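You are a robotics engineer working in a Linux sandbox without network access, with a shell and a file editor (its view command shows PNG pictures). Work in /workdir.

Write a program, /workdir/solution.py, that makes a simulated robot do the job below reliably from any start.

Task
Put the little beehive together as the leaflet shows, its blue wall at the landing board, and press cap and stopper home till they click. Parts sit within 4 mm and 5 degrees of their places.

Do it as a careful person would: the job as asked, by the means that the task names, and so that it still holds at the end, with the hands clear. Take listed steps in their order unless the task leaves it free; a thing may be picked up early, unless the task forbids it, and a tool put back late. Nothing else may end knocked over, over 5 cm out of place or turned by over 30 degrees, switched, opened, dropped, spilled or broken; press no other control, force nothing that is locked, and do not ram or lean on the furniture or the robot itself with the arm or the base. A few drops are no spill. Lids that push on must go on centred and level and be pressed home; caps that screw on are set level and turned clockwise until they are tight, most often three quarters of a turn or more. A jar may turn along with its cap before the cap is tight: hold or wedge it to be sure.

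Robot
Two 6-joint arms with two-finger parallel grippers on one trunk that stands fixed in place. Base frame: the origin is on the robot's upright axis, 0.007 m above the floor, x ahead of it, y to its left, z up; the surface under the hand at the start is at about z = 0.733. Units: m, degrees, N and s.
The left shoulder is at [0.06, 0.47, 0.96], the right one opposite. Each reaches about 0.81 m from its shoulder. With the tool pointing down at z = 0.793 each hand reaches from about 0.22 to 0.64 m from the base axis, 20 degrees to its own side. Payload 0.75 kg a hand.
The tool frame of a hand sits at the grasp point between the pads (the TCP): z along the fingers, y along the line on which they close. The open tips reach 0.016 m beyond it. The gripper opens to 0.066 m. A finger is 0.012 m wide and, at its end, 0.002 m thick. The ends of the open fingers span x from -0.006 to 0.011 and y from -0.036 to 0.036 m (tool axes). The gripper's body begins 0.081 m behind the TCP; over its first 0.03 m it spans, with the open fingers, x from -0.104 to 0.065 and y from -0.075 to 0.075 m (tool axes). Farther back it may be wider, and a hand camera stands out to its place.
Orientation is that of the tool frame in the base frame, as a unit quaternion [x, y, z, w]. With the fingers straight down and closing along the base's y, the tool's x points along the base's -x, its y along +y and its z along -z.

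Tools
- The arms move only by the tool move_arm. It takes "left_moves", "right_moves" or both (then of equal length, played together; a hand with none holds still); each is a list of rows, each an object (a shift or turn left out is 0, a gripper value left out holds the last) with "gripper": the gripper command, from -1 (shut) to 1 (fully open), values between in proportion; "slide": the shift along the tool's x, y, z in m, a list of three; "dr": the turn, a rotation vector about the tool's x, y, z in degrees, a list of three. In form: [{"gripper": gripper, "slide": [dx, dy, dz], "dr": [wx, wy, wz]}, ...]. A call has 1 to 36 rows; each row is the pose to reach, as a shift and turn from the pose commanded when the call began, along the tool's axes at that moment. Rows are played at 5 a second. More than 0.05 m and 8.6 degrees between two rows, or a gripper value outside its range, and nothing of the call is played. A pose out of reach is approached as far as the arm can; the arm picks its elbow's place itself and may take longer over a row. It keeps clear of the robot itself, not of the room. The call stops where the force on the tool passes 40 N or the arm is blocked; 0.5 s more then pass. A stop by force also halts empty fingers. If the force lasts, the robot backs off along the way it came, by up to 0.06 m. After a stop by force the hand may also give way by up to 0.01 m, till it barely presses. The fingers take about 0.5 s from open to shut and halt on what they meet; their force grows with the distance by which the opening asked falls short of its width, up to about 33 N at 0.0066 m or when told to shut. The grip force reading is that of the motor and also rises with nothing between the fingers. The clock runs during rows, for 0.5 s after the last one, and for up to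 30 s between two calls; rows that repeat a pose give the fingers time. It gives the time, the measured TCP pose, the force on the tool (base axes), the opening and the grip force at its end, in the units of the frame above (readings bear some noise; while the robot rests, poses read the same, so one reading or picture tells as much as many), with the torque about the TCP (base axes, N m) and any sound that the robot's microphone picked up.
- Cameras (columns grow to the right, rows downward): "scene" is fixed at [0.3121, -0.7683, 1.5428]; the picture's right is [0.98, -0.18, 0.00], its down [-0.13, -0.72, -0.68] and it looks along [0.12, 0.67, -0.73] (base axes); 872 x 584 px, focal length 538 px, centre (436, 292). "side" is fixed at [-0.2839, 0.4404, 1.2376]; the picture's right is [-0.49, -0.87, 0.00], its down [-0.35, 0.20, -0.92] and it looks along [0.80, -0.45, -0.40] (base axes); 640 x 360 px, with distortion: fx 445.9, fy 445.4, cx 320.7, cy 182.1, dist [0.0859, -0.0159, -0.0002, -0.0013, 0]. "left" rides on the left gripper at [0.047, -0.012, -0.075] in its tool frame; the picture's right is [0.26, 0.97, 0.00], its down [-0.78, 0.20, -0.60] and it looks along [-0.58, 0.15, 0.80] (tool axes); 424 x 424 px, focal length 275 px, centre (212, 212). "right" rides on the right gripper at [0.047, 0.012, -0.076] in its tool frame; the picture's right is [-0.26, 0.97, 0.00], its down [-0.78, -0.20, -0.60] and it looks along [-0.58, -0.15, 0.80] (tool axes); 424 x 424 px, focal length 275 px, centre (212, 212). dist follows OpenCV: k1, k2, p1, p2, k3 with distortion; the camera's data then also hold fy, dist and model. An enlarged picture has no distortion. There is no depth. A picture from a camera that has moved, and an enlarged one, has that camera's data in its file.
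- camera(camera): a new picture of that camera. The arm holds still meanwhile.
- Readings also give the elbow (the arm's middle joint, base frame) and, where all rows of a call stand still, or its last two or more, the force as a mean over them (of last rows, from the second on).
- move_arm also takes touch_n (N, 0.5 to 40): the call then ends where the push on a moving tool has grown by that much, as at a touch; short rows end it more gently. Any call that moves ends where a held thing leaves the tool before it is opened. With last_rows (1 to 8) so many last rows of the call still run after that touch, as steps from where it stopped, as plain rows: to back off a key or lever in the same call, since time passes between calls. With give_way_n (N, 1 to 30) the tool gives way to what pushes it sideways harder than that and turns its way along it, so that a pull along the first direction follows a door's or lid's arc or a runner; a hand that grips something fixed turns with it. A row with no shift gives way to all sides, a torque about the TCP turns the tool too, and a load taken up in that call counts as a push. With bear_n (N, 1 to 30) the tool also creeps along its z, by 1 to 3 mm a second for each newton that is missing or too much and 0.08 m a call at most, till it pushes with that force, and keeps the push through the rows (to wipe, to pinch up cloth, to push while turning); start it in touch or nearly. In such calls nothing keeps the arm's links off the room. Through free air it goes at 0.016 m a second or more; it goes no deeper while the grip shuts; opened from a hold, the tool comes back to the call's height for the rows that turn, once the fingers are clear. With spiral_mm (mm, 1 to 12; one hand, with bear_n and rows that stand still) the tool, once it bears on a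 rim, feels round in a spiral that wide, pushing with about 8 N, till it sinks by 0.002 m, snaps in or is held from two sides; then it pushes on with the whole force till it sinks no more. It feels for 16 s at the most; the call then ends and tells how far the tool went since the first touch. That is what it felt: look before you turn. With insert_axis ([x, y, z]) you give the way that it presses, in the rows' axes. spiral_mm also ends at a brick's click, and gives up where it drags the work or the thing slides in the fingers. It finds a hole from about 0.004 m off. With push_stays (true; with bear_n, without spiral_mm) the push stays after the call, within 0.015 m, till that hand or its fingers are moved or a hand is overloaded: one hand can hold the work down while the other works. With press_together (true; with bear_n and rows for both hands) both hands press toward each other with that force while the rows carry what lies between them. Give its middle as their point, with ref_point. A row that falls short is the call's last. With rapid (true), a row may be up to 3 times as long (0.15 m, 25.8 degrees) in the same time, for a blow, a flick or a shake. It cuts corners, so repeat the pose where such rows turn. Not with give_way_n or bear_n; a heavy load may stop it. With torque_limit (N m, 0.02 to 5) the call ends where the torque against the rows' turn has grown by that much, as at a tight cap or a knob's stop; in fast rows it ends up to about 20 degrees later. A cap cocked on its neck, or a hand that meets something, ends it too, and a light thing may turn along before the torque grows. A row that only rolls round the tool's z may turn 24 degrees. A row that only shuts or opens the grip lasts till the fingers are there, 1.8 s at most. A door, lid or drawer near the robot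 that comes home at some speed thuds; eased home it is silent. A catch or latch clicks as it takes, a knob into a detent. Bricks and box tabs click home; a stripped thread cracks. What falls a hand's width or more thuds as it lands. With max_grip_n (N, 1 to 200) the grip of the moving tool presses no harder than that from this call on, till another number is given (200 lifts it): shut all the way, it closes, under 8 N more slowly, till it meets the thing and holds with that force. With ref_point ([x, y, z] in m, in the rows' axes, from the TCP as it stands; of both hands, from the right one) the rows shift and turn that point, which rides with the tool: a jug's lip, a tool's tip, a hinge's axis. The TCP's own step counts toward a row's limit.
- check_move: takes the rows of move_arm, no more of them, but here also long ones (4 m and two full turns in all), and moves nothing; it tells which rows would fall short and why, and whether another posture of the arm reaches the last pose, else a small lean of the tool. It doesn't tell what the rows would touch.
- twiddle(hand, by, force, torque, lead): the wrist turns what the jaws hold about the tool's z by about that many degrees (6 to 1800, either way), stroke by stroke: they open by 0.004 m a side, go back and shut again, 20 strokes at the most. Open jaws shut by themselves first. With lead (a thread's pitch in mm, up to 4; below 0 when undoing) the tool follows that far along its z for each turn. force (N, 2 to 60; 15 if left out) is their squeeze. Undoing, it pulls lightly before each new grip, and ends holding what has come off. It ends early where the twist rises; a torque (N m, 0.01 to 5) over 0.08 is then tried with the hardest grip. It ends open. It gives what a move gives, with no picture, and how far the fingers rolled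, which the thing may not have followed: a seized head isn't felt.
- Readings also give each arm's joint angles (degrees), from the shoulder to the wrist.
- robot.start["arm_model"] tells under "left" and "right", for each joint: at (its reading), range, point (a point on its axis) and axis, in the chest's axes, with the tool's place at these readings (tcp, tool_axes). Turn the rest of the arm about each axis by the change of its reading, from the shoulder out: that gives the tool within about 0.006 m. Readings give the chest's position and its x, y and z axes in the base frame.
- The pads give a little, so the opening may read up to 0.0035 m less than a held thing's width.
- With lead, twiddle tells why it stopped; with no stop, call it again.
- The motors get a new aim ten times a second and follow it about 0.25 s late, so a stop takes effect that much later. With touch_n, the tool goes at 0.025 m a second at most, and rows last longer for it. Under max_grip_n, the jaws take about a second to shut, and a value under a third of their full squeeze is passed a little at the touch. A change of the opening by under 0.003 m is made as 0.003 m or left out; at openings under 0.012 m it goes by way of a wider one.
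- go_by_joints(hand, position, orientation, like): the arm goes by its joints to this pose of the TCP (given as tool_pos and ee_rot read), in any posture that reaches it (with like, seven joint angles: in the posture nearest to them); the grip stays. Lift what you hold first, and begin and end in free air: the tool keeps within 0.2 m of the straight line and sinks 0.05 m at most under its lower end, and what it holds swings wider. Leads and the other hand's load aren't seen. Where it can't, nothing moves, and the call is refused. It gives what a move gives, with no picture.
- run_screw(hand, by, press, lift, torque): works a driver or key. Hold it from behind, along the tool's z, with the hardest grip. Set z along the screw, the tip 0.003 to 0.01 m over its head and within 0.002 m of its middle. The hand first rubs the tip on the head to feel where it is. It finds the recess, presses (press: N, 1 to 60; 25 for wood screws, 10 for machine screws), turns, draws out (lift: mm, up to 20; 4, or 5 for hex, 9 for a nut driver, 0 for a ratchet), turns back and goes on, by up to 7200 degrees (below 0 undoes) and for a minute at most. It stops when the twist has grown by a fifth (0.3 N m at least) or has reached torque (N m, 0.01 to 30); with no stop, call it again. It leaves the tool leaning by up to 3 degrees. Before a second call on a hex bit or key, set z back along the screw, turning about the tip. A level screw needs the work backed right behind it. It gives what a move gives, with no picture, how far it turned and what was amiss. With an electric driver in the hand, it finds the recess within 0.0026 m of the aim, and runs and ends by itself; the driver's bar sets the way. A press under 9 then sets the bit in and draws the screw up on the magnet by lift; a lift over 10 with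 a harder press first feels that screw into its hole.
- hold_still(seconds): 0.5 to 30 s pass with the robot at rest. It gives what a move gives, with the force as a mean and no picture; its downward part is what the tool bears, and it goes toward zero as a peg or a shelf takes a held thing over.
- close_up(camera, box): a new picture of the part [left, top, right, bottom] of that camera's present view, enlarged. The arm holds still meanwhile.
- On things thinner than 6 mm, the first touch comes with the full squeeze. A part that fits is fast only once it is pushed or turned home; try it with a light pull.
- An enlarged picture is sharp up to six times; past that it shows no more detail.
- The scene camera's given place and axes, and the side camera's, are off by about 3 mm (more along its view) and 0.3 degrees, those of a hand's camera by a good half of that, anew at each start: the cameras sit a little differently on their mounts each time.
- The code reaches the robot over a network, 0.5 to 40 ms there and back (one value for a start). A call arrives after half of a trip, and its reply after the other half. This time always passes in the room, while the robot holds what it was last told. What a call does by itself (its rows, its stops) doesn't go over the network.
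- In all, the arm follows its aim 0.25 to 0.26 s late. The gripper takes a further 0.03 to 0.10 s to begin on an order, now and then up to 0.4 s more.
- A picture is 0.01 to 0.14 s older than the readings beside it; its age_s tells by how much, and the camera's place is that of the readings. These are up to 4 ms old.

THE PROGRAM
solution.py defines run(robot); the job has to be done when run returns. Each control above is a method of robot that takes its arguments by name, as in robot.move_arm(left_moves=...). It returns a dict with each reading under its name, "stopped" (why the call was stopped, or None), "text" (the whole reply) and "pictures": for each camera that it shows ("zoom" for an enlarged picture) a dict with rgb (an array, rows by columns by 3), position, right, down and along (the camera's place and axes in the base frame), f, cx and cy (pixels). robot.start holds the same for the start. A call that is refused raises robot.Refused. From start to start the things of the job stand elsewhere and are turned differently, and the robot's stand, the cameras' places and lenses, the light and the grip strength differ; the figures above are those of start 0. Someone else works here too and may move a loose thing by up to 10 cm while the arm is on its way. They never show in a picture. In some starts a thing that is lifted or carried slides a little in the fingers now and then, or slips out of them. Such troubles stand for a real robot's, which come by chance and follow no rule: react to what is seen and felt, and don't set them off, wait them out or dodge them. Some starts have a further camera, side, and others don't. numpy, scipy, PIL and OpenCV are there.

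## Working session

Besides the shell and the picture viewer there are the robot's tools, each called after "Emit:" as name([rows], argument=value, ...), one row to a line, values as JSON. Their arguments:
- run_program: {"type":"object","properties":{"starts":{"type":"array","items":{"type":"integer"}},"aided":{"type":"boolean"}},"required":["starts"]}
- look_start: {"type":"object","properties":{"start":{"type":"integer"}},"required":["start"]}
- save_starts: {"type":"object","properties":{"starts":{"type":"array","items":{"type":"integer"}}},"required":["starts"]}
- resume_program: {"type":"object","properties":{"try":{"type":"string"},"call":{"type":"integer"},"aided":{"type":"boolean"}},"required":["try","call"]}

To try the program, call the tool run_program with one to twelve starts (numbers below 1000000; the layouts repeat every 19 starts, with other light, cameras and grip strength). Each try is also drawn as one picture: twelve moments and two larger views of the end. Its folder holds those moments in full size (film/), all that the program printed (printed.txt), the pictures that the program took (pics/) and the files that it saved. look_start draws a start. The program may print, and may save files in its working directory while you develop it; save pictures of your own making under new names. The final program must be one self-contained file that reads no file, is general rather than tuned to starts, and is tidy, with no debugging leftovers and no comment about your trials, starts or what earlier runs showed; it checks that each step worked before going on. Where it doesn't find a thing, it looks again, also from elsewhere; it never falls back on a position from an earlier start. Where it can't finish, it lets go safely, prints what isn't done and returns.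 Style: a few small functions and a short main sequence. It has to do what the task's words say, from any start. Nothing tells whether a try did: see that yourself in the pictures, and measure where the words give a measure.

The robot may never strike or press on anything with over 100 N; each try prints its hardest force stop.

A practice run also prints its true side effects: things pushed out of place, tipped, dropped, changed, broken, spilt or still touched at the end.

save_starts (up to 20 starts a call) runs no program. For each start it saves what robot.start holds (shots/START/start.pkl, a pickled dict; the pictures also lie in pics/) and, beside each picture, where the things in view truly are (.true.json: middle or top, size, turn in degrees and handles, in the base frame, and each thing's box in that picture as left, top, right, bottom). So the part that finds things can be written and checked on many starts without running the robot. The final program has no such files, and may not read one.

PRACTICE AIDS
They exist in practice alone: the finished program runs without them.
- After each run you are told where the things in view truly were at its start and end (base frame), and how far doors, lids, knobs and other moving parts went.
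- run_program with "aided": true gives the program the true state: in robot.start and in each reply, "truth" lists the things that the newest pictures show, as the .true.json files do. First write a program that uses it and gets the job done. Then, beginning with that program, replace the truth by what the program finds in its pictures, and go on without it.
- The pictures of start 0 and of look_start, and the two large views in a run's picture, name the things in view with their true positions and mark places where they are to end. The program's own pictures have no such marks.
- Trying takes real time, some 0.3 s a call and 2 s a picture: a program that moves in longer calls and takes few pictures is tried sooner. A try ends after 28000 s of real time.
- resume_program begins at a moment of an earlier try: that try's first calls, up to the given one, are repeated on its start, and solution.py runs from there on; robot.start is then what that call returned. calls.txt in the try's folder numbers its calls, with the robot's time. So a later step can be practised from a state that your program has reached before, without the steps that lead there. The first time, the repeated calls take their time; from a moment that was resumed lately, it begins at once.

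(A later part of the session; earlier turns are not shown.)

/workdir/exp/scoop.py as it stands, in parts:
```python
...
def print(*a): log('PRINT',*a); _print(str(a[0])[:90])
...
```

```bash
cd /workdir && cat src/h_finding.py
```

```text
# ---------------------------------------------------------------- finding things

LIKELY, CERTAIN = 0.13, 0.24  # how well edges and colours must agree with a thing
QUARTER_TURNS = Rotation.create_group("O").as_matrix()


def lying(shape):
    """The attitudes in which a shape can rest on a table, each with its middle over the origin."""
    hull, found = Solid(shape.corners / MM, "mat"), []
    for *normal, distance in hull.planes:
        T = pose((0, 0, -distance), Rotation.align_vectors([-UP], [normal])[0].as_matrix())
        T = pose(-apply(T, shape.middle) * [1, 1, 0]) @ T
        corners = apply(T, hull.corners)
        foot = cv2.convexHull(np.float32(corners[corners[:, 2] < 0.05 * MM, :2] / MM))
        steadiness = cv2.pointPolygonTest(foot, (0, 0), True) * MM / apply(T, shape.middle)[2]
        found.append((steadiness, T))
    kept = []
    for steadiness, T in sorted(found, key=lambda item: -item[0]):
        if steadiness > 0.03 and all(T[2, :3] @ other[2, :3] < 0.6 for other in kept):
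            kept.append(T)
    return kept


def merged(bodies):
    """One shape for a group of bodies, in the frame of the first."""
    return Shape([Solid(apply(inv(bodies[0].T) @ body.T, solid.corners) / MM, solid.paint)
                  for body in bodies for solid in body.shape.solids])


def unexplained(view, pixels, known):
    """The paints at a grid of pixels, and which of them show a known body or lie beyond the picture."""
    paints = view.paints(pixels)
    _, owner, paint, _ = trace(view, pixels.reshape(-1, 2), known)
    fits = paints.reshape(len(paint), -1)[np.arange(len(paint)), paint] > 0.2
    return paints, (fits & (owner >= 0)).reshape(pixels.shape[:2]) | ~view.shows(pixels)


def guesses(view, shape, attitudes, level, known, count=5):
    """Poses on the table at which the colours in a view suit the shape, with their scores."""
    height = level + np.mean([apply(T, shape.middle)[2] for T in attitudes])
    pitch = min(shape.radius / 4, 12 * MM)
    ground = np.moveaxis(np.mgrid[0.15:1.0:pitch, -0.95:0.95:pitch, height:height + 1:2][..., 0], 0, -1)
    pixels, depth = view.project(ground)
    paints, taken = unexplained(view, pixels, known)
    paints[taken] = 0
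    sizes = np.zeros(len(PAINTS))
    for solid, (_, half) in zip(shape.solids, shape.blocks):
        sizes[PAINTS.index(solid.paint)] += np.sort(half)[1:].prod()
    blur = lambda image, k: cv2.GaussianBlur(image, (0, 0), k * shape.radius / pitch)
    presence = np.exp(np.log(blur(paints, 0.4) + 0.01) @ sizes / sizes.sum()) * np.minimum(blur(paints[..., 0], 1), 0.25)
    found = []
    for _ in range(count):
        cell = np.unravel_index(presence.argmax(), presence.shape)
        if presence[cell] < 0.005:
            break
        presence[np.linalg.norm(ground - ground[cell], axis=2) < shape.radius * 0.9] = 0
        lattice = pixels[cell] + np.mgrid[-24:25, -24:25].T * view.f * shape.radius / depth[cell] / 13
        patch, taken = unexplained(view, lattice, known)
        patch[..., 0] = 0.6 * patch[..., 0] + 0.4 * (1 - patch[..., sizes.argmax()])
        patch[taken] = [0.7] + [0.25] * (len(PAINTS) - 1)
        for attitude, yaw in itertools.product(attitudes, range(0, 360, 15 if shape.radius > 0.03 else 90)):
            T = pose((*ground[cell][:2], level)) @ turn("z", yaw) @ attitude
            _, owner, paint, _ = trace(view, lattice[9:-9, 9:-9].reshape(-1, 2), [Body("guess", shape, T)])
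            inside, paint = np.float32(owner == 0).reshape(31, 31), paint.reshape(31, 31)
            ring = cv2.dilate(inside, np.ones((5, 5))) - inside
            weight = inside / (inside.sum() + 1) * 0.6 + ring / (ring.sum() + 1) * 0.4
            scores = sum(cv2.matchTemplate(patch[..., k], weight * (paint == k), cv2.TM_CCORR) for k in np.unique(paint))
            ray = view.rays(lattice[15:, 15:][np.unravel_index(scores.argmax(), scores.shape)])
            spot = view.T[:3, 3] + ray * (height - view.T[2, 3]) / ray[2]
            found.append((scores.max(), pose(spot - ground[cell]) @ T))
    return found


@functools.cache
def skin(shape):
    """Points spread over the outside of a shape, with their outward directions scaled by area, and their paints."""
    rows = []
    for R in QUARTER_TURNS[np.unique(QUARTER_TURNS[:, :, 2].round(), axis=0, return_index=True)[1]]:
        half = np.abs((shape.high - shape.middle) @ R[:, :2])
        pixels = np.array(list(itertools.product(*(np.linspace(-h, h, 2 * int(9 * h / shape.radius) + 3)[1::2] for h in half))))
        view = View(dict(zip(("right", "down", "along"), R.T), position=shape.middle - 5 * R[:, 2], rgb=np.eye(3)[None], f=5, cx=0.5, cy=0.5))
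        depth, owner, paint, _ = trace(view, pixels, [Body("model", shape, np.eye(4))])
        outward = np.tile(-R[:, 2] * half.prod() / len(pixels), (len(pixels), 1))
        rows.append(np.c_[view.T[:3, 3] + view.rays(pixels) * depth[:, None], outward, paint][owner == 0])
    points, outward, paint = np.split(np.float32(np.vstack(rows)), (3, 6), 1)
    outward /= np.sqrt(0.1 + (paint == paint.T).mean(1, keepdims=True))  # small features count for more
    return points, 4 * outward / np.abs(outward).sum(), np.int32(paint[:, 0])


def centred(shape, middles, rotations):
    """Poses that put a shape's middle at these points."""
    poses = np.tile(np.eye(4), (len(middles), 1, 1))
    poses[:, :3, :3], poses[:, :3, 3] = rotations, middles - rotations @ shape.middle
    return poses


class Tumble:
    """What the colours in some views tell about a part that may have come to rest in any attitude."""

    def __init__(self, bench, views, body):
        self.bench, self.body, self.maps = bench, body, []
        for view in views:
            pixels = np.mgrid[:view.size[0]:3, :view.size[1]:3].T
            paints, flat = np.log(view.paints(pixels) + 0.06).reshape(-1, len(PAINTS)), pixels.reshape(-1, 2)
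            depth, owner, paint, _ = trace(view, flat, [bench.table, *bench.bodies])
            known = paints[np.arange(len(paint)), paint]
            known[(owner <= 0) & (bench.mat_room()[cells(view.T[:3, 3] + view.rays(flat) * depth[:, None])] < 0)] /= 8
            self.maps.append((view, depth, paints - known[:, None]))

    def sightings(self, points):
        """For each view: whether nothing known hides the points, their pixels, and by how much each paint suits a pixel better."""
        for view, depths, gains in self.maps:
            pixels, depth = view.project(points)
            index = np.int32(np.clip(pixels + 1, 0, view.size - 1) / 3) @ [1, (view.size[0] + 2) // 3]
            yield view, view.shows(pixels) & (depth < depths[index] + 4 * MM), index, gains

    def score(self, poses):
        """How much the part explains in each pose, less what it sinks into things or hangs in the air."""
        points, outward, paint = skin(self.body.shape)
        balls, faces = placed(poses, np.pad(points, ((0, 0), (0, 1)))), outward @ np.swapaxes(poses[:, :3, :3], 1, 2)
        racks = [body for body in self.bench.bodies if body.name in STANDS[1:]]
        gap, pocket = room(balls, self.bench.obstacles(*racks)) / MM, room(balls, racks) / MM
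        total = -0.06 * np.maximum(-np.minimum(gap + 2, pocket + 14), 0) - 0.02 * np.maximum(np.minimum(gap, pocket) - 4, 0)
        total -= 2 * np.linalg.norm(balls[:, :, :2].mean(1) - self.body.middle[:2], axis=1)
        for view, seen, index, gains in self.sightings(balls[..., :3]):
            area = np.maximum(faces @ unit(view.T[:3, 3] - balls[:, 0, :3])[..., None], 0)[..., 0]
            total += (area * seen * gains[index, paint]).sum(1) / len(self.maps)
        return total

    def guesses(self, count=5):
        """The best poses that random steps lead to from where the part's colours show."""
        shape, random = self.body.shape, self.bench.random
        places = random.uniform((0.15, -0.9, 0), (0.9, 0.9, 0.17), (300000, 3)) + self.bench.table.T[:3, 3]
        hints = sum(seen * gains[:, np.setdiff1d(skin(shape)[2], 0)].max(1)[index] for _, seen, index, gains in self.sightings(places))
        places = places[np.argsort(3 * np.linalg.norm((places - self.body.middle)[:, :2], axis=1) - hints)[:300]]
        places = np.vstack([places, places * UP + (self.body.middle + random.normal(0, 0.02, places.shape)) * [1, 1, 0]])
        poses = centred(shape, np.repeat(places, 3, 0), Rotation.random(1800, random).as_matrix())
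        for reach, kept in zip(np.geomspace(0.7, 0.08, 16), np.geomspace(500, 40, 16)):
            tries = 3600 // len(poses)
            old = np.repeat(poses, tries, 0)
            steps = random.normal(size=(len(old), 6)) * reach * (np.arange(len(old)) % tries / tries)[:, None]
            new = centred(shape, old[:, :3] @ np.r_[shape.middle, 1] + steps[:, :3] * shape.radius / 2,
                          Rotation.from_rotvec(steps[:, 3:]).as_matrix() @ old[:, :3, :3])
            scores = self.score(new).reshape(-1, tries)
            poses = new[np.arange(len(poses)) * tries + scores.argmax(1)][np.argsort(-scores.max(1))[:int(kept)]]
        found = []
        for T, corners in zip(poses, placed(poses, np.pad(around(shape.corners, 0), ((0, 0), (0, 1))))):
            if all(np.linalg.norm(corners[:, None] - other, axis=2).min(1).max() > 0.25 * shape.radius for _, other in found):
                found.append((T, corners))
        return [T for T, _ in found[:count]]


def lookalikes(shape, same):
    """The quarter and half turns after which a shape is the very same, or else those after which it fills about the same space."""
    size = shape.high - shape.low
    pivot = pose(np.where(size > size.min(), shape.middle, shape.centre))
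    turns = [pivot @ pose(rotation=R) @ inv(pivot) for R in QUARTER_TURNS if np.allclose(np.abs(R) @ size, size, 0.3)]
    change = lambda T: np.linalg.norm(apply(T, shape.corners)[:, None] - shape.corners, axis=2).min(1).max()
    return [T for T in turns if (change(T) < 0.5 * MM) == same]


def look_among(bench, part, guesses, seats=()):
    """Looks which of several guessed poses a part has; gives its support."""
    return bench.look(part, around(np.vstack([apply(T, part.shape.corners) for T in guesses]), 0), 3, guesses, seats)[part]


def mistaken(bench, body, share, count):
    """Whether a body that shows poorly is found slid along a side, or turned if it has fallen, with some edges still in line."""
    was, sides = body.T, [side for side in np.eye(3) if abs(body.T[2, :3] @ side) < 0.1 and not body.base]
    changes = [shift(*step * side) for side in sides for step in range(-100, 101, 20) if 0 < abs(step) * MM < body.shape.radius]
    changes += lookalikes(body.shape, False) if body.fallen else []
    if changes and share < (0.36 if body.shape.radius > 0.1 else 0.3) and count > 100:
        if np.less(look_among(bench, body, [was, *was @ changes]), (share + 0.05, 100)).any():
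            move(bench.group(body), was)
    return np.greater(apart(was, body.T), (20, 45)).any()


def agreement(view, bodies, others):
    """How well the colours agree where the bodies should show, and the share of them that shows."""
    corners = view.project(np.vstack([body.corners for body in bodies]))[0]
    lattice = corners.min(0) + np.mgrid[0:1:32j, 0:1:32j].T * np.ptp(corners, axis=0)
    pixels = lattice.reshape(-1, 2)
    depth, owner, paint, _ = trace(view, pixels, bodies)
    shown = (owner >= 0) & (owner < len(bodies)) & view.shows(pixels) & (depth < trace(view, pixels, others)[0] + 2 * MM)
    fits = view.paints(lattice).reshape(len(pixels), -1)[shown, paint[shown]]
    return np.minimum(fits * 3, 1).sum() / (shown.sum() + 3), min(shown.mean() / 0.55, 1)


def attitudes_of(name, fallen):
    """How a thing may stand, lie or lean when it is laid out, or when it may have fallen."""
    shape = SHAPES[name]
    if "slide" in name:
        return [*lying(shape)[:4 if fallen else 2], shift(z=19) @ turn("x", 53) @ pose(-shape.middle)]
    return lying(shape) if fallen and name not in STANDS else [pose(-shape.middle * [1, 1, 0])]


def free_slots(bench, name):
    """The empty seats in racks, holder and hive that a part of this kind may be in, each with what it belongs to."""
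    slots = [(rack, seat) for rack, stock in (*STOCK.items(), *SLOTS.items()) for kind, seat in stock if kind == name]
    slots += [("floor", seat) for place in LEAFLET if place.name == name and place.base for seat in place.seats[:1]]
    return [(base, seat) for rack, seat in slots for base in bench.named(rack)
            if all(apart(other.T, base.T @ seat)[0] > 15 for other in bench.named(name))]


class Search:
    """The search for a group of bodies, with the wide and the enlarged pictures that it has used so far."""

    def __init__(self, bench, group, fallen):
        self.bench, self.group, self.body, self.shape = bench, group, group[0], merged(group)
        self.attitudes, self.last = attitudes_of(self.body.name, fallen), [self.body.T] * fallen
        self.merit, self.views, self.zooms = 0.0, [], []

    def pictures_of(self, trial, owner):
        """The enlarged pictures, from different outlooks, that show the bodies best."""
        middle, view = apply(trial[0].T, self.shape.middle), self.views[-1]
        near = {wide: zoom for spot, wide, zoom in self.zooms if np.linalg.norm(spot - middle) < 0.5 * self.shape.radius}
        worth = lambda picture: np.prod(agreement(picture, trial, self.bench.bodies))
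        if view not in near and worth(view) > 0.08:
            near[view] = self.bench.shoot(owner, around(middle, 0.85 * self.shape.radius / MM))
            self.zooms.append((middle, view, near[view]))
        return sorted(near.values(), key=worth)[-3:]

    def trial(self, T, owner, tilt=0):
        """Fits the bodies from a guessed pose; gives how well they then agree, their pose and how much of them was seen."""
        trial, known = [Body(body.name, body.shape, T @ inv(self.body.T) @ body.T) for body in self.group], self.bench.bodies
        tilt, doubt = tilt or 4 * (T[2, 2] < 0.999 or "slide" in self.body.name), self.bench.level_doubt
        play = Play(trial, spread((7, 7, doubt if tilt or len(self.views) == 1 else 1), (tilt, tilt, 6)), apply(T, self.shape.middle))
        if T is not self.body.T and tilt < 5:
            fit(self.views[-1:], trial, [play], known, (12, 9), 3)
        zooms = self.pictures_of(trial, owner)
        if not zooms:
            return 0.0, T, 0.0
        lenses = [Play([zoom], spread(1.5, 0)) for zoom in zooms]
        support = fit(zooms, trial, [play, *lenses], known, (24, 10, 5)).values()
        (colour, shown), overall = [np.transpose([agreement(view, trial, known) for view in views]) + 1e-6
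                                    for views in (zooms, self.views)]
        for lens in lenses:
            lens.set(np.zeros(3))
        merit = sum(share * n for share, n in support) / (sum(n for _, n in support) + 5) * np.tanh(2 * shown.sum())
        merit *= np.average(colour, weights=shown) ** 2 * min(np.average(overall[0], weights=overall[1]) / 0.6, 1) ** 2
        sunk = trial[0].corners[:, 2].min() - apply(T, self.body.shape.corners)[:, 2].min()
        return merit * np.exp(-(sunk / (3.4 * doubt * MM)) ** 4) * (1.6 if self.base_at(trial[0].T) else 1), trial[0].T, shown.sum()

    def base_at(self, T):
        """The rack, holder or hive in whose slot the part sits at this pose, if any."""
        slots = free_slots(self.bench, self.body.name)
        return next((base for base, seat in slots if np.less(apart(T, base.T @ seat), (8, 14)).all()), None)

    def with_tumbles(self, found, owner):
        """Adds trials in any attitude, and weighs all trials by how much of the views they explain."""
        shape, last = self.body.shape, self.last[0]
        tumble = Tumble(self.bench, self.views[-5:], Body(self.body.name, shape, last))
        trial = lambda T, tilt: self.trial(min((T @ M for M in lookalikes(shape, True)), key=lambda T: apart(T, last)[1]), owner, tilt)

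        def weighed(trials):
            scores = tumble.score(np.array([T for _, T, _ in trials]))
            weights = np.exp(2 * (scores - scores.max()) / max(scores.max(), 1)) * np.clip(scores.max() / 0.15, 0.01, 1)
            weights *= [1.1 - min(shape.radius, 0.07) * apart(T, last)[1] / 40 for _, T, _ in trials]
            return [(merit * weight, T, seen) for (merit, T, seen), weight in zip(trials, weights)]

        below = [base.T @ seat for base, seat in free_slots(self.bench, self.body.name)]
        below = [T @ shift(z=10) @ turn("yx"[shape.high[:2].argmin()], degrees) for T in below
                 for degrees in (-40, -24, -10, 10, 24, 40) if np.linalg.norm((T - last)[:2, 3]) < 20 * MM]
        found = found + [trial(T, 7) for T in (*tumble.guesses(), *below)]
        best = max(weighed(found), key=first)[1]
        return weighed(found + [trial(best @ M, 5) for M in lookalikes(shape, False)])

    def go_on(self, owner, view):
        """Puts the bodies where they agree best with this view and the earlier ones; tells whether that is certain."""
        bench, body = self.bench, self.body
        self.views.append(view)
        ranked = guesses(view, self.shape, self.attitudes, bench.table.T[2, 3], bench.bodies)
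        ranked = sorted((guess for guess in ranked if bench.on_table(apply(guess[1], self.shape.middle))), key=first)[::-1]
        starts = []
        for score, T in ranked:
            new = not any(np.less(apart(T, other), (25, 20)).all() for other in starts)
            if new and len(starts) < 7 and score > max(0.42, ranked[0][0] - 0.15):
                starts.append(T)
        starts = [body.T] * int(self.merit > 0) + self.last + starts
        found = [(0.0, body.T, 0.0), *(self.trial(T, owner) for T in starts)]
        found += [self.trial(base.T @ seat, owner, 4 * len(self.last)) for base, seat in free_slots(bench, body.name)]
        if starts and body.name == "floor":
            found.append(self.trial(max(found, key=first)[1] @ turn("z", 180), owner))
        if self.last and body.name not in STANDS and len(self.views) > 1:
            found = self.with_tumbles(found, owner)
        self.merit, T, seen = max(found, key=first)
        body.base = self.base_at(T)
        move(self.group, T)
        return self.merit > CERTAIN and seen > 1.1


def level_table(bench):
    """Puts all that is known on one level table, and sets the fixed camera's lean by it."""
    grounds = [body for body in bench.bodies if not body.base]
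    level = np.median([body.corners[:, 2].min() for body in grounds for _ in range(1 + int(body.shape.radius / 0.02))])
    for ground in grounds:
        ray = ground.middle - bench.lens.T[:3, 3]
        move(bench.group(ground), pose(ray * (level - ground.corners[:, 2].min()) / ray[2]) @ ground.T)
    views = [bench.shoot(bench, apply(ground.T, merged(bench.group(ground)).corners)) for ground in grounds]
    plays = [Play(bench.group(ground), spread((3, 3, 0), (0, 0, 0.5))) for ground in grounds]
    plays += [Play(bench.bodies, spread((0, 0, 3), 0)), Play([bench.lens, *views], spread(0, (0.25, 0.25, 0)))]
    fit(views, bench.bodies, plays, limits=(8, 8, 5))
    bench.table.T, bench.level_doubt = pose(grounds[0].corners.min(0) * UP), 3


def outlooks(bench):
    """The hands' cameras in turn, from several places high over the table."""
    for arm in [arm for arm in bench.arms[::-1] if not arm.held]:
        inward = -np.sign(arm.shoulder[1])
        for waist, pitch, elbow, bend, roll in ((30, -5, 90, 95, 0), (50, 15, 65, 115, 35), (10, 22, 55, 105, -80)):
            travel(bench, arm, forward(arm.shoulder, np.array([inward * waist, pitch, elbow, 0, bend, inward * roll]) * DEG)[0], 66)
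            yield arm
        park(bench, arm)


def look_for(bench, owner, searches):
    """Looks with one camera for the things that are lost or in doubt."""
    view = bench.glance(owner)
    bench.chart(view)
    for search in list(searches):
        bench.bodies = [body for body in bench.bodies if body not in search.group]
        if search.go_on(owner, view):
            searches.remove(search)
        if search.merit > LIKELY:
            bench.bodies += search.group


def outlooks_on(bench, points):
    """The hands' cameras in turn, each time from a place where it looks down on the next of these points."""
    for point in points:
        choices = []
        for arm in [arm for arm in bench.arms if not arm.held]:
            q = bench.random.uniform((-90, -15, 35, -60, 20, -150), (90, 65, 140, 60, 120, 150), (20000, 6)) * DEG
            lenses = forward(arm.shoulder, q)[0] @ arm.mount
            ray, seen = point - lenses[:, :3, 3], unit((inv(lenses) @ np.r_[point, 1])[:, :3])
            cost = 2 * np.linalg.norm(seen - unit(np.array([0, -0.35, 1])), axis=1) + 3 * np.linalg.norm(ray + 0.28 * UP, axis=1)
            few = np.argsort(cost)[:40]
            few = few[bench.overhang(arm.balls(q[few])) < 20 * MM]
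            choices += [(cost[k], arm, q[k]) for k in few[clearance(bench, arm, q[few]) > 45 * MM][:1]]
        for _, arm, q in sorted(choices, key=first)[:1]:
            travel(bench, arm, forward(arm.shoulder, q)[0], 66)
            yield arm
            park(bench, arm)


def find_lost(bench):
    """Searches for the things that are lost, first about where they were last, from as many places as it takes."""
    searches = [Search(bench, group, fallen=True) for group in bench.lost]
    spots = [group[0].middle * [1, 1, 0] + bench.table.T[:3, 3] + bench.random.normal(size=3) * [stray, stray, 0]
             for stray in (0, 0.1, 0.15) for group in bench.lost]
    owners = itertools.chain([bench], outlooks_on(bench, spots), outlooks(bench))
    while searches and (owner := next(owners, None)):
        look_for(bench, owner, searches)
    bench.lost = [group for group in bench.lost if group[0] not in bench.bodies]


def take_stock(bench):
    """Checks that things are where they are thought to be, large ones first, and searches for those that are not."""
    for arm in bench.arms:
        park(bench, arm)
    things = sorted(bench.resting(*(place.part for place in LEAFLET)), key=lambda body: -body.shape.radius)
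    support = bench.look(things[0], around([body.middle for body in things], 50)) if things else {}
    for body in things:
        if body not in bench.bodies or mistaken(bench, body, *support[body]):
            continue
        if body.doubts > 1 or support[body][0] < 0.2 and astray(bench.look(body, scale=4)[body]):
            bench.lose(body)
            if body.shape.radius > 0.1:
                look_for(bench, bench, [Search(bench, bench.lost[-1], fallen=True)])
    find_lost(bench)


def survey(bench):
    """Finds everything on the table."""
    bench.bodies, bench.lost = [], []
    for name in ("floor", "roof", "crown board", "wall rack", "frame rack", "holder", "feeder",
                 "yellow slide", "green slide", "cage", "stopper", "cap"):
        ground = Body(name, SHAPES[name], shift(x=450))
        bench.lost.append([ground, *(Body(kind, SHAPES[kind], ground.T @ seat, ground) for kind, seat in STOCK.get(name, ()))])
    searches = [Search(bench, group, fallen=False) for group in bench.lost]
    for arm in bench.arms:
        park(bench, arm)
    look_for(bench, bench, searches)
    if bench.bodies:
        level_table(bench)
    for arm in outlooks(bench):
        look_for(bench, arm, searches)
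    for arm in outlooks_on(bench, (search.body.middle for search in 2 * searches if search.merit < CERTAIN)):
        look_for(bench, arm, searches)
    bench.lost = [group for group in bench.lost if group[0] not in bench.bodies]
    for body in bench.bodies:
        bench.mat |= footprint(body.shape, [body.T])
```

```bash
cd /workdir && cat src/c_vision.py src/f_bench.py; cat runs/072_start212/pics/000_scene.json | head -50; python3 -c "
from PIL import Image
print(Image.open('runs/072_start212/film/00_0s.png').size, Image.open('runs/072_start212/pics/000_scene.png').size)"
```

```text
# ---------------------------------------------------------------- pictures

def tones(rgb):
    """Brightness and two hue coordinates, on a logarithmic scale."""
    r, g, b = np.moveaxis(np.log(np.asarray(rgb, np.float32) + 10), -1, 0)
    return np.stack([(r + g + b) / 3, r - g, b - g], -1)


def colour_cast(tone):
    """By how much light and camera have shifted the hues of a picture, as the mat shows."""
    thinned, cast = tone[::6, ::6].reshape(-1, 3), np.zeros(3, np.float32)
    for _ in range(6):
        weight = likeness(thinned - cast, 0) ** 2
        cast[1:] += weight @ (thinned - cast - HUES[0, :3])[:, 1:] / (weight.sum() + 30)
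    return cast


class View:
    """A picture, with the robot's limbs as they were; an earlier view by that camera, its lens, gives its pose and colour cast."""

    def __init__(self, picture, lens=None, limbs=()):
        self.rgb, self.f = np.asarray(picture["rgb"]), picture["f"]
        axes = np.array([picture[k] for k in ("right", "down", "along")]).T
        self.T = lens.T if lens else pose(picture["position"], Rotation.from_matrix(axes).as_matrix())
        self.centre = np.array([picture["cx"], picture["cy"]]) - 0.5
        self.size = np.array(self.rgb.shape[1::-1])
        self.tones = tones(cv2.GaussianBlur(self.rgb.astype(np.float32), (0, 0), 0.8))
        self.cast = lens.cast if lens else colour_cast(self.tones)
        self.tones -= self.cast
        self.riders = [(limb.shape, inv(self.T) @ limb.T) for limb in limbs]

    @property
    def limbs(self):
        return [Body("limb", shape, self.T @ T) for shape, T in self.riders]

    def project(self, points):
        p = (points - self.T[:3, 3]) @ self.T[:3, :3]
        return self.centre + self.f * p[..., :2] / np.maximum(p[..., 2:], 1e-4), p[..., 2]

    def rays(self, pixels):
        """Directions in the base frame, one metre long along the camera's axis."""
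        p = (pixels - self.centre) / self.f
        return p @ self.T[:3, :2].T + self.T[:3, 2]

    def shows(self, pixels, border=0):
        return ((pixels >= border) & (pixels <= self.size - 1 - border)).all(-1)

    def sample(self, pixels):
        return cv2.remap(self.tones, pixels.astype(np.float32), None, cv2.INTER_LINEAR, borderMode=cv2.BORDER_REPLICATE)

    def paints(self, pixels):
        """For a grid of pixels, how well each paint fits compared with the best one, from 0 to 1."""
        thinned = self.tones[::6, ::6]
        weight = likeness(thinned, 0) ** 2 + 1e-3
        tone = self.sample(pixels) - [np.average(thinned[..., 0], weights=weight), 0, 0]
        miss = (((tone[..., None, :] - HUES[:, :3]) / HUES[:, 3:]) ** 2).sum(-1)
        return np.exp(-0.5 * (miss - np.minimum(miss.min(-1, keepdims=True), 6))).astype(np.float32)


def trace(view, pixels, bodies):
    """What each pixel should show: depth, index of the body, paint and surface normal."""
    n = len(pixels)
    depth, owner, paint, normal = np.full(n, 9.0), np.full(n, -1), np.zeros(n, int), np.zeros((n, 3))
    rays = view.rays(pixels)
    lines = unit(rays)
    for index, body in enumerate([*bodies, *view.limbs]):
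        away = body.middle - view.T[:3, 3]
        near = np.nonzero(away @ away - (lines @ away) ** 2 < body.shape.radius ** 2)[0]
        if not len(near):
            continue
        eye, local = apply(inv(body.T), view.T[:3, 3]), (rays[near] @ body.T[:3, :3]).T
        for solid in body.shape.solids:
            slope = solid.planes[:, :3] @ local + 1e-12
            t = -(solid.planes[:, :3] @ eye + solid.planes[:, 3])[:, None] / slope
            entries = np.where(slope < 0, t, -9.0)
            entry = entries.max(0)
            hit = (entry < np.where(slope > 0, t, 9.0).min(0)) & (entry > 0.01) & (entry < depth[near])
            if hit.any():
                at = near[hit]
                depth[at], owner[at], paint[at] = entry[hit], index, PAINTS.index(solid.paint)
                normal[at] = solid.planes[entries[:, hit].argmax(0), :3] @ body.T[:3, :3].T
    return depth, owner, paint, normal


def facing_edges(view, body, spacing):
    """Points and tangents on the body's creases and outlines, about so many pixels apart."""
    e = body.shape.edges
    sight = unit(apply(inv(body.T), view.T[:3, 3]) - e[:, :3])
    a, b = (sight * e[:, 6:9]).sum(1), (sight * e[:, 9:12]).sum(1)
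    crease = (np.minimum(a, b) > 0.1) & ((e[:, 6:9] * e[:, 9:12]).sum(1) < 0.8)
    points = apply(body.T, e[:, :3])
    pixels, depth = view.project(points)
    length = e[:, 12] * view.f / np.maximum(depth, 0.02) * np.linalg.norm(np.cross(sight, e[:, 3:6]), axis=1)
    keep = (crease | (a * b < 0)) & (depth > 0.02) & view.shows(pixels, 4) & (body.shape.rank < length / spacing)
    return points[keep], e[keep, 3:6] @ body.T[:3, :3].T


def visible_edges(view, bodies, others, spacing):
    """Edge points that nothing hides: point, pixel, normal, body index and the paint on both sides."""
    found = [facing_edges(view, body, spacing) for body in bodies]
    points, tangents = np.vstack([f[0] for f in found]), np.vstack([f[1] for f in found])
    index = np.repeat(np.arange(len(bodies)), [len(f[0]) for f in found])
    pixels, depth = view.project(points)
    across = unit(view.project(points + 1e-4 * tangents)[0] - pixels) @ np.array([[0, 1], [-1, 0]])
    beside = np.vstack([pixels + k * across for k in (-0.1, 0.1, -2.5, 2.5)])
    far, owner, paint, normal = [a.reshape(4, len(points), *a.shape[1:])
                                 for a in trace(view, beside, [*bodies, *others])]
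    seen = (far[:2].max(0) > depth - 0.7 * MM) & (owner[:2] == index).any(0)
    differ = ((paint[2] != paint[3]) | ((normal[2] * normal[3]).sum(1) < 0.9)
              | (np.abs(far[0] - far[1]) > 8 * MM))
    keep = seen & differ & (paint != PAINTS.index("robot")).all(0) & (owner[2:] == index).any(0)
    return points[keep], pixels[keep], across[keep], index[keep], paint[2:, keep], (owner[2:] == index)[:, keep]


def likeness(tone, paint):
    """How well colours agree with a paint, from 0 to 1."""
    return np.exp(-0.5 * (((tone[..., 1:] - HUES[paint, 1:3]) / HUES[paint, 4:]) ** 2).sum(-1))


def edge_peaks(view, pixels, across, paint, own, reach, count=5):
    """The likeliest edges along each normal, as offsets in pixels and weights."""
    steps = np.arange(-reach - 3, reach + 4)
    line = pixels[:, None] + steps[:, None] * across[:, None]
    along = across[:, None, ::-1] * [1, -1]
    profile = sum(view.sample(line + k * along) for k in (-3, -1.5, 0, 1.5, 3)) / 5
    slope = np.linalg.norm((profile[:, 2:] - profile[:, :-2]) * np.float32([1, 1.5, 1]), axis=2)
    before, here, after = slope[:, 1:-3], slope[:, 2:-2], slope[:, 3:-1]
    weight = here ** 2 / (here ** 2 + 0.05 ** 2) * (0.6 + 0.4 * here / (here + 0.2))
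    weight *= (here >= before) & (here > after)
    for side, tone in enumerate((profile[:, :-6], profile[:, 6:])):
        least = np.where(own[side], 0.05, 0.4)[:, None]
        weight *= least + (1 - least) * np.sqrt(likeness(tone, paint[side][:, None]))
    place = steps[3:-3] + np.clip(0.5 * (after - before) / (np.abs(2 * here - before - after) + 1e-6), -0.5, 0.5)
    best = np.argsort(-weight, axis=1)[:, :count]
    return np.take_along_axis(place, best, 1), np.take_along_axis(weight, best, 1)


# ---------------------------------------------------------------- fitting solids to pictures

def spread(mm, degrees, frame=None):
    """Independent shifts and turns along the axes of a frame, as the columns of a matrix."""
    sizes = np.r_[np.broadcast_to(mm, 3) * MM, np.broadcast_to(degrees, 3) * DEG]
    return (np.kron(np.eye(2), np.eye(3) if frame is None else frame[:3, :3]) * sizes)[:, sizes > 0]


class Play:
    """How far a group of bodies and views may together lie from where they are thought to be."""

    def __init__(self, members, basis, pivot=None):
        self.members, self.basis = members, basis
        self.pivot = members[0].T[:3, 3].copy() if pivot is None else pivot
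        self.amount, self.doubt = np.zeros(basis.shape[1]), basis @ basis.T

    def set(self, amount):
        M = motion(self.basis @ amount, self.pivot) @ inv(motion(self.basis @ self.amount, self.pivot))
        self.amount = amount
        for member in self.members:
            member.T = M @ member.T


def edge_evidence(view, bodies, plays, others, limit, spacing):
    """For each visible edge point: how the plays move it, the edges found near it and its blur."""
    points, pixels, across, index, paint, own = visible_edges(view, bodies, others, spacing)
    scale = view.f / view.project(points)[1]
    lean = ((pixels - view.centre) * across).sum(1) / view.f
    gain = (across @ view.T[:3, :2].T - np.outer(lean, view.T[:3, 2])) * scale[:, None]
    columns = []
    for play in plays:
        sign = np.array([b in play.members for b in bodies], float)[index] - (view in play.members)
        columns.append(np.c_[gain, np.cross(points - play.pivot, gain)] @ play.basis * sign[:, None])
    J = np.hstack(columns)
    if not len(J):
        return J, np.zeros((0, 5)), np.zeros((0, 5)), scale, scale, index
    reach = int(np.clip(2.5 * np.percentile(np.linalg.norm(J, axis=1), 85), 4, limit))
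    place, weight = edge_peaks(view, pixels, across, paint, own, reach)
    return J, place, weight, np.hypot(0.6, 0.25 * MM * scale), np.full(len(J), reach), index


def best_amounts(J, place, weight, blur, reach, current, draws):
    """Searches the plays' amounts that lay the edge points on found edges."""
    n, trust = J.shape[1], min(0.3, 60 / len(J))
    J, place, weight = J.astype(np.float32), place.astype(np.float32), weight.astype(np.float32)

    def pull(steps, width):
        miss = ((steps.astype(np.float32) @ J.T)[:, None] - place.T) / width.astype(np.float32)
        return weight.T * np.exp(-0.5 * np.minimum(miss * miss, 40))

    def merit(steps, width):
        return trust * np.log(0.1 + pull(steps, width).max(1)).sum(1) - 0.5 * ((current + steps) ** 2).sum(1)

    steps = np.zeros((1, n))
    if draws:
        size = min(1.0, np.median(reach / (np.linalg.norm(J, axis=1) + 1e-6)) / 2)
        trials = np.random.default_rng(0).normal(size=(draws, n)) * size
        steps = np.vstack([steps, trials[np.argsort(-merit(trials, np.maximum(blur, reach / 7)))[:draws // 16]]])
    for part in (5, 7, 10, 14, 20, 30, 60, 60):
        width = np.maximum(blur, reach / part)
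        share = pull(steps, width)
        share /= (share.sum(1, keepdims=True) + 0.1) * np.float32(width ** 2 / trust)
        stiffness = (J.T * share.sum(1)[:, None]) @ J + np.eye(n)
        steps = np.linalg.solve(stiffness, ((share * place.T).sum(1) @ J - current)[..., None])[..., 0]
    k = np.argmax(merit(steps, 1.5 * blur))
    return current + steps[k], inv(stiffness[k]), pull(steps[k:k + 1], 1.5 * blur)[0].max(0)


def fit(views, bodies, plays, others=(), limits=(36, 12, 5), spacing=7):
    """Moves the plays till the bodies' edges lie on those in the views.

    Gives, for each body, the share of its edge points that the pictures bear out, and their number.
    """
    support = {body: (0.0, 0) for body in bodies}
    for limit in limits:
        found = [edge_evidence(view, bodies, plays, others, limit, spacing) for view in views]
        *evidence, index = [np.concatenate(column) for column in zip(*found)]
        if len(index) < 8:
            break
        current = np.concatenate([play.amount for play in plays])
        amounts, doubt, borne = best_amounts(*evidence, current, 6 * limit if limit > 8 else 0)
        for play in plays:
            n = len(play.amount)
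            play.set(amounts[:n])
            play.doubt = play.basis @ doubt[:n, :n] @ play.basis.T
            amounts, doubt = amounts[n:], doubt[n:, n:]
        support = {b: (borne[index == k].sum() / max((index == k).sum(), 1), (index == k).sum())
                   for k, b in enumerate(bodies)}
    return support
# ---------------------------------------------------------------- what stands where

PEDESTALS = [box((-40, 162), (400 * s, 540 * s), (835, 885), "robot") for s in (-1, 1)]
TRUNK = Body("trunk", Shape([box((-220, 183), 625, (768, 835), "robot"), *PEDESTALS]), np.eye(4))
TABLE = Shape([box((0, 1200), 1200, (-150, 0), "mat")])

CELL = 4 * MM
GROUND = np.moveaxis(np.mgrid[0:300, -250:250, 0:1][..., 0], 0, -1) * CELL


def cells(points):
    """The rows and columns of points on the map of the table."""
    index = np.rint((points[..., :2] - GROUND[0, 0, :2]) / CELL).astype(np.int32)
    return tuple(np.moveaxis(np.clip(index, 0, np.array(GROUND.shape[:2], np.int32) - 1), -1, 0))


def footprint(shape, poses):
    """A map of what the shape covers at any of these poses."""
    covered = np.zeros(GROUND.shape[:2], np.uint8)
    for T in poses:
        cv2.fillConvexPoly(covered, cv2.convexHull(np.column_stack(cells(apply(T, shape.corners))[::-1])), 1)
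    return covered > 0


def distances(covered):
    """A map of the distance to the covered cells in millimetres, negative within them."""
    away = lambda area: cv2.distanceTransform(np.uint8(~area), cv2.DIST_L2, 5).clip(0, 999) * CELL / MM
    return away(covered) - away(~covered)


def outline(shape, T):
    """Points of a shape's frame, as balls of no size, round what it covers of the table in this attitude."""
    points = apply(T, shape.corners)
    corners = points[cv2.convexHull(np.float32(points[:, :2]), returnPoints=False)[:, 0]]
    sides = [np.linspace(a, b, int(np.linalg.norm(b - a) / (15 * MM)) + 2)[1:] for a, b in zip(corners, np.roll(corners, 1, 0))]
    return np.float32(np.pad(apply(inv(T), np.vstack(sides)), ((0, 0), (0, 1))))


def pooled(supports):
    shares, counts = np.transpose(list(supports))
    return shares @ counts / max(counts.sum(), 1), counts.sum()


def astray(support):
    """Whether pictures that should show a body fail to."""
    share, count = support
    return count > 30 and share < np.interp(count, (30, 200), (0.09, 0.19))


def racked(body):
    """Whether this is a wall in its rack, where it may lean either way."""
    return isinstance(body.base, Body) and body.base.name == "wall rack"


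def leaning(wall, degrees):
    """The pose of a wall that leans so far in its pocket of the rack."""
    seat = min((wall.base.T @ T for _, T in STOCK["wall rack"]), key=lambda T: apart(T, wall.T)[0])
    return seat @ shift(z=7) @ turn("x", degrees) @ shift(z=-7)


def lean_of(wall):
    return rotvec((inv(leaning(wall, 0)) @ wall.T)[:3, :3])[0] / DEG


class Bench:
    """The robot, its cameras and all that is known of the things on the table."""

    def __init__(self, robot):
        self.robot, self.side = robot, "scene"
        self.arms = [Arm(robot, "left"), Arm(robot, "right")]
        self.lens = View(robot.start["pictures"]["scene"])
        self.table, self.level_doubt = Body("table", TABLE, shift(z=740)), 7
        self.bodies, self.lost, self.random = [], [], np.random.default_rng(0)
        self.urgency = 1  # how much it is worth to draw things nearer
        self.wary = True  # whether to stop for a thing that shows poorly
        self.mat, self.rim = np.zeros(GROUND.shape[:2], bool), np.zeros((1, 2), np.int32)
        self.beyond = distances(~self.mat)

    def named(self, name):
        return [body for body in self.bodies if body.name == name]

    @property
    def floor(self):
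        if not self.named("floor"):
            raise Trouble("the hive's floor is not to be seen")
        return self.named("floor")[0]

    def other(self, arm):
        return self.arms[arm is self.arms[0]]

    def resting(self, *left_out):
        return [body for body in self.bodies if body.base not in self.arms and body not in left_out]

    def loose(self):
        """The parts that lie by themselves on the table."""
        return [body for body in self.bodies if not body.base and body.name not in STANDS]

    def obstacles(self, *left_out):
        return [TRUNK, self.table, *self.resting(*left_out)]

    def group(self, base):
        return [base, *(body for body in self.bodies if body.base is base)]

    def lose(self, body):
        """Forgets where a body is, with all that it bears."""
        body.base, body.fallen, body.doubts = None, body.name not in STANDS, 0
        self.lost.append(self.group(body))
        self.bodies = [other for other in self.bodies if other not in self.lost[-1]]

    def shoot(self, owner, points=None):
        """A new picture by an arm's camera or by the fixed one, enlarged to the points if any are given."""
        lens = owner.lens
        if points is None:
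            reply = self.robot.camera(camera=owner.side)
        else:
            pixels = np.clip(lens.project(points)[0], 0, lens.size)
            half = lens.size / 2 * np.clip(((np.ptp(pixels, axis=0) + 30) / lens.size).max(), 0.17, 0.95)
            middle = np.clip((pixels.min(0) + pixels.max(0)) / 2, half, lens.size - half)
            reply = self.robot.close_up(camera=owner.side, box=[int(round(v)) for v in (*(middle - half), *(middle + half))])
        for arm in self.arms:
            arm.listen(reply)
        return View(reply["pictures"][owner.side if points is None else "zoom"], lens, self.limbs())

    def leeway(self, body, scale=1.0):
        """The play of a body on what bears it."""
        if body.base in self.arms:
            hand = body.base.T
            return Play([body], spread((2, 0.7, 2), (3, 3, 1), hand) * scale, apply(hand, PINCH * MM))
        if body.base:
            lean = 0.7 if body.base.name == "floor" else 2
            return Play([body], spread(0.7, (lean, lean, 0.7)) * scale, body.T[:3, 3])
        if body.T[2, 2] < 0.99:
            return Play([body], spread((2, 2, 1), 2) * scale, body.middle)
        return Play(self.group(body), spread((1.2, 1.2, 0.4 / np.sqrt(scale)), (0, 0, 0.06 / body.shape.radius)) * scale)

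    def limbs(self):
        return [TRUNK, *(limb for arm in self.arms for limb in arm.bodies())]

    def glance(self, owner):
        """A wide view, its camera set right by the known things in it."""
        view = self.shoot(owner)
        if owner is not self:
            play = owner.play([view, *self.group(owner)[1:]])
            fit([view], self.resting(), [play], self.group(owner)[1:], (70, 36, 14, 6))
            owner.learn(play)
        return view

    def chart(self, view):
        """Notes where a view shows the bare mat."""
        pixels, depth = view.project(GROUND + self.table.T[:3, 3])
        bare = (view.paints(pixels)[..., 0] > 0.3) & view.shows(pixels) & (depth > 0.1)
        self.mat |= cv2.medianBlur(np.uint8(bare), 7) > 0
        patches = cv2.findContours(np.uint8(self.mat), cv2.RETR_EXTERNAL, cv2.CHAIN_APPROX_SIMPLE)[0]
        self.rim = cv2.convexHull(max(patches, key=cv2.contourArea, default=self.rim))
        corners = np.vstack([self.rim[:, 0], np.column_stack(cells(TRUNK.corners)[::-1])])
        self.beyond = distances(cv2.fillConvexPoly(np.zeros_like(self.mat, np.uint8), cv2.convexHull(corners), 1) > 0)

    def overhang(self, balls):
        """How far each set of balls sticks out beyond the table and the trunk, where the room's walls may be."""
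        return (self.beyond[cells(balls)] * MM + balls[..., 3]).max(-1, initial=0)

    def mat_room(self):
        """A map of the distance to where the table ends, or to where something stands that is no part of the job."""
        reach = cv2.getStructuringElement(cv2.MORPH_ELLIPSE, (35, 35))
        return distances(cv2.morphologyEx(np.uint8(self.mat), cv2.MORPH_CLOSE, reach) == 0)

    def on_table(self, point):
        in_trunk = (np.abs(point) < TRUNK.shape.high - 35 * MM)[:2].all()
        return cv2.pointPolygonTest(self.rim, np.float32(cells(point)[::-1]), True) * CELL > -35 * MM and not in_trunk

    def cameras_on(self, points):
        """The cameras that have a free sight of some of these points."""
        points = np.vstack([points, (points + points.mean(0)) / 2, points.mean(0)])
        for owner in (*self.arms, self):
            pixels, depth = owner.lens.project(points)
            if (owner.lens.shows(pixels) & (depth < trace(owner.lens, pixels, self.limbs())[0])).mean() > 0.15:
                yield owner

    def refit(self, views, shown, guesses, scale, seats=()):
        """Fits some bodies as one, from each guessed pose of the first and snugly in each seat; gives the best fit's merit and play."""
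        part, hidden, found = shown[0], [body for body in self.bodies if body not in shown], []
        for T, leeway, favour in [*((T, scale, 1) for T in guesses), *((T, 0.7, 1.08) for T in seats)]:
            move(self.group(part), T)
            play = self.leeway(part, leeway)
            share, count = pooled(fit(views, shown, [play], hidden, (int(40 * leeway), int(min(20 * leeway + 10, 30)), 12)).values())
            found.append((favour * share * count / (count + 20) - 0.08 * min(apart(T, guesses[0])[1] / 80, 1) ** 2, part.T, play))
        merit, T, play = max(found, key=first)
        move(self.group(part), T)
        return merit, play

    def refit_lean(self, views, wall, *guesses):
        self.refit(views, [wall], [*guesses, *(leaning(wall, degrees) for degrees in (-8, 0, 8))], 1)

    def refit_rack(self, views, group, guesses, scale, _):
        """Fits the wall rack by its base first, and again as a whole; in between, each wall finds its own lean."""
        before, found = [body.T for body in group], []
        for shown in (group[:1], group):
            self.refit(views, shown, guesses, 2.3 * scale)
            for wall in group[1:]:
                self.refit_lean(views, wall)
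                wall.T = leaning(wall, lean_of(wall))
            found.append((*self.refit(views, group, [group[0].T], 2.3 * scale), [body.T for body in group]))
            arrange(group, before)
        merit, play, poses = max(found, key=first)
        arrange(group, poses)
        return merit, play

    def look(self, part, points=None, scale=1.0, guesses=(), seats=()):
        """Sets hands and bodies right by new pictures, enlarged on the part or the points; gives their support."""
        points = part.corners if points is None else points
        hidden = lambda shown: [body for body in self.bodies if body not in shown]
        views, plays, still = [], {}, self.resting()
        for owner in self.cameras_on(points):
            new = [self.shoot(owner, points)]
            if owner is self:
                plays[owner] = Play(new, spread(2, 0.15), points.mean(0))
            else:
                new = [self.shoot(owner)] + new if owner.moved else new
                plays[owner] = owner.play(new + self.group(owner)[1:])
            fit(new[:1], still, [plays[owner]], hidden(still), (16, 6))
            views += new
        if not views:
            return {body: (0.0, 0) for body in self.bodies}
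        grounds = [self.leeway(body) for body in still if not body.base and body is not part]
        firm = [body for body in still if not racked(body)]
        fit(views, firm, grounds, hidden(firm), (8,), 9)
        refit = self.refit_rack if part.name == "wall rack" and scale > 2 else self.refit
        own = refit(views, self.group(part), guesses or [part.T], scale, seats)[1]
        support = fit(views, self.bodies, [own, *plays.values(), *grounds], limits=(8,))
        for wall in filter(racked, still):
            if support[wall][0] < 0.28 and support[wall][1] > 60:
                self.refit_lean(views, wall, *[wall.T] * (wall is part))
        support = fit(views, self.bodies, [own, *plays.values(), *grounds], limits=(5,))
        for arm in self.arms:
            if arm in plays:
                arm.learn(plays[arm])
            if arm.held:
                arm.hold = inv(arm.held.T) @ arm.T
        return {body: pooled(map(support.get, self.group(body))) for body in support}
{"position": [0.0478, -0.7667, 1.4113], "right": [0.8143, -0.5805, 0.0], "down": [-0.3631, -0.5094, -0.7802], "along": [0.4529, 0.6353, -0.6255], "f": 586.4, "cx": 436.0, "cy": 292.0, "age_s": 0.109}(640, 400) (872, 584)
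```

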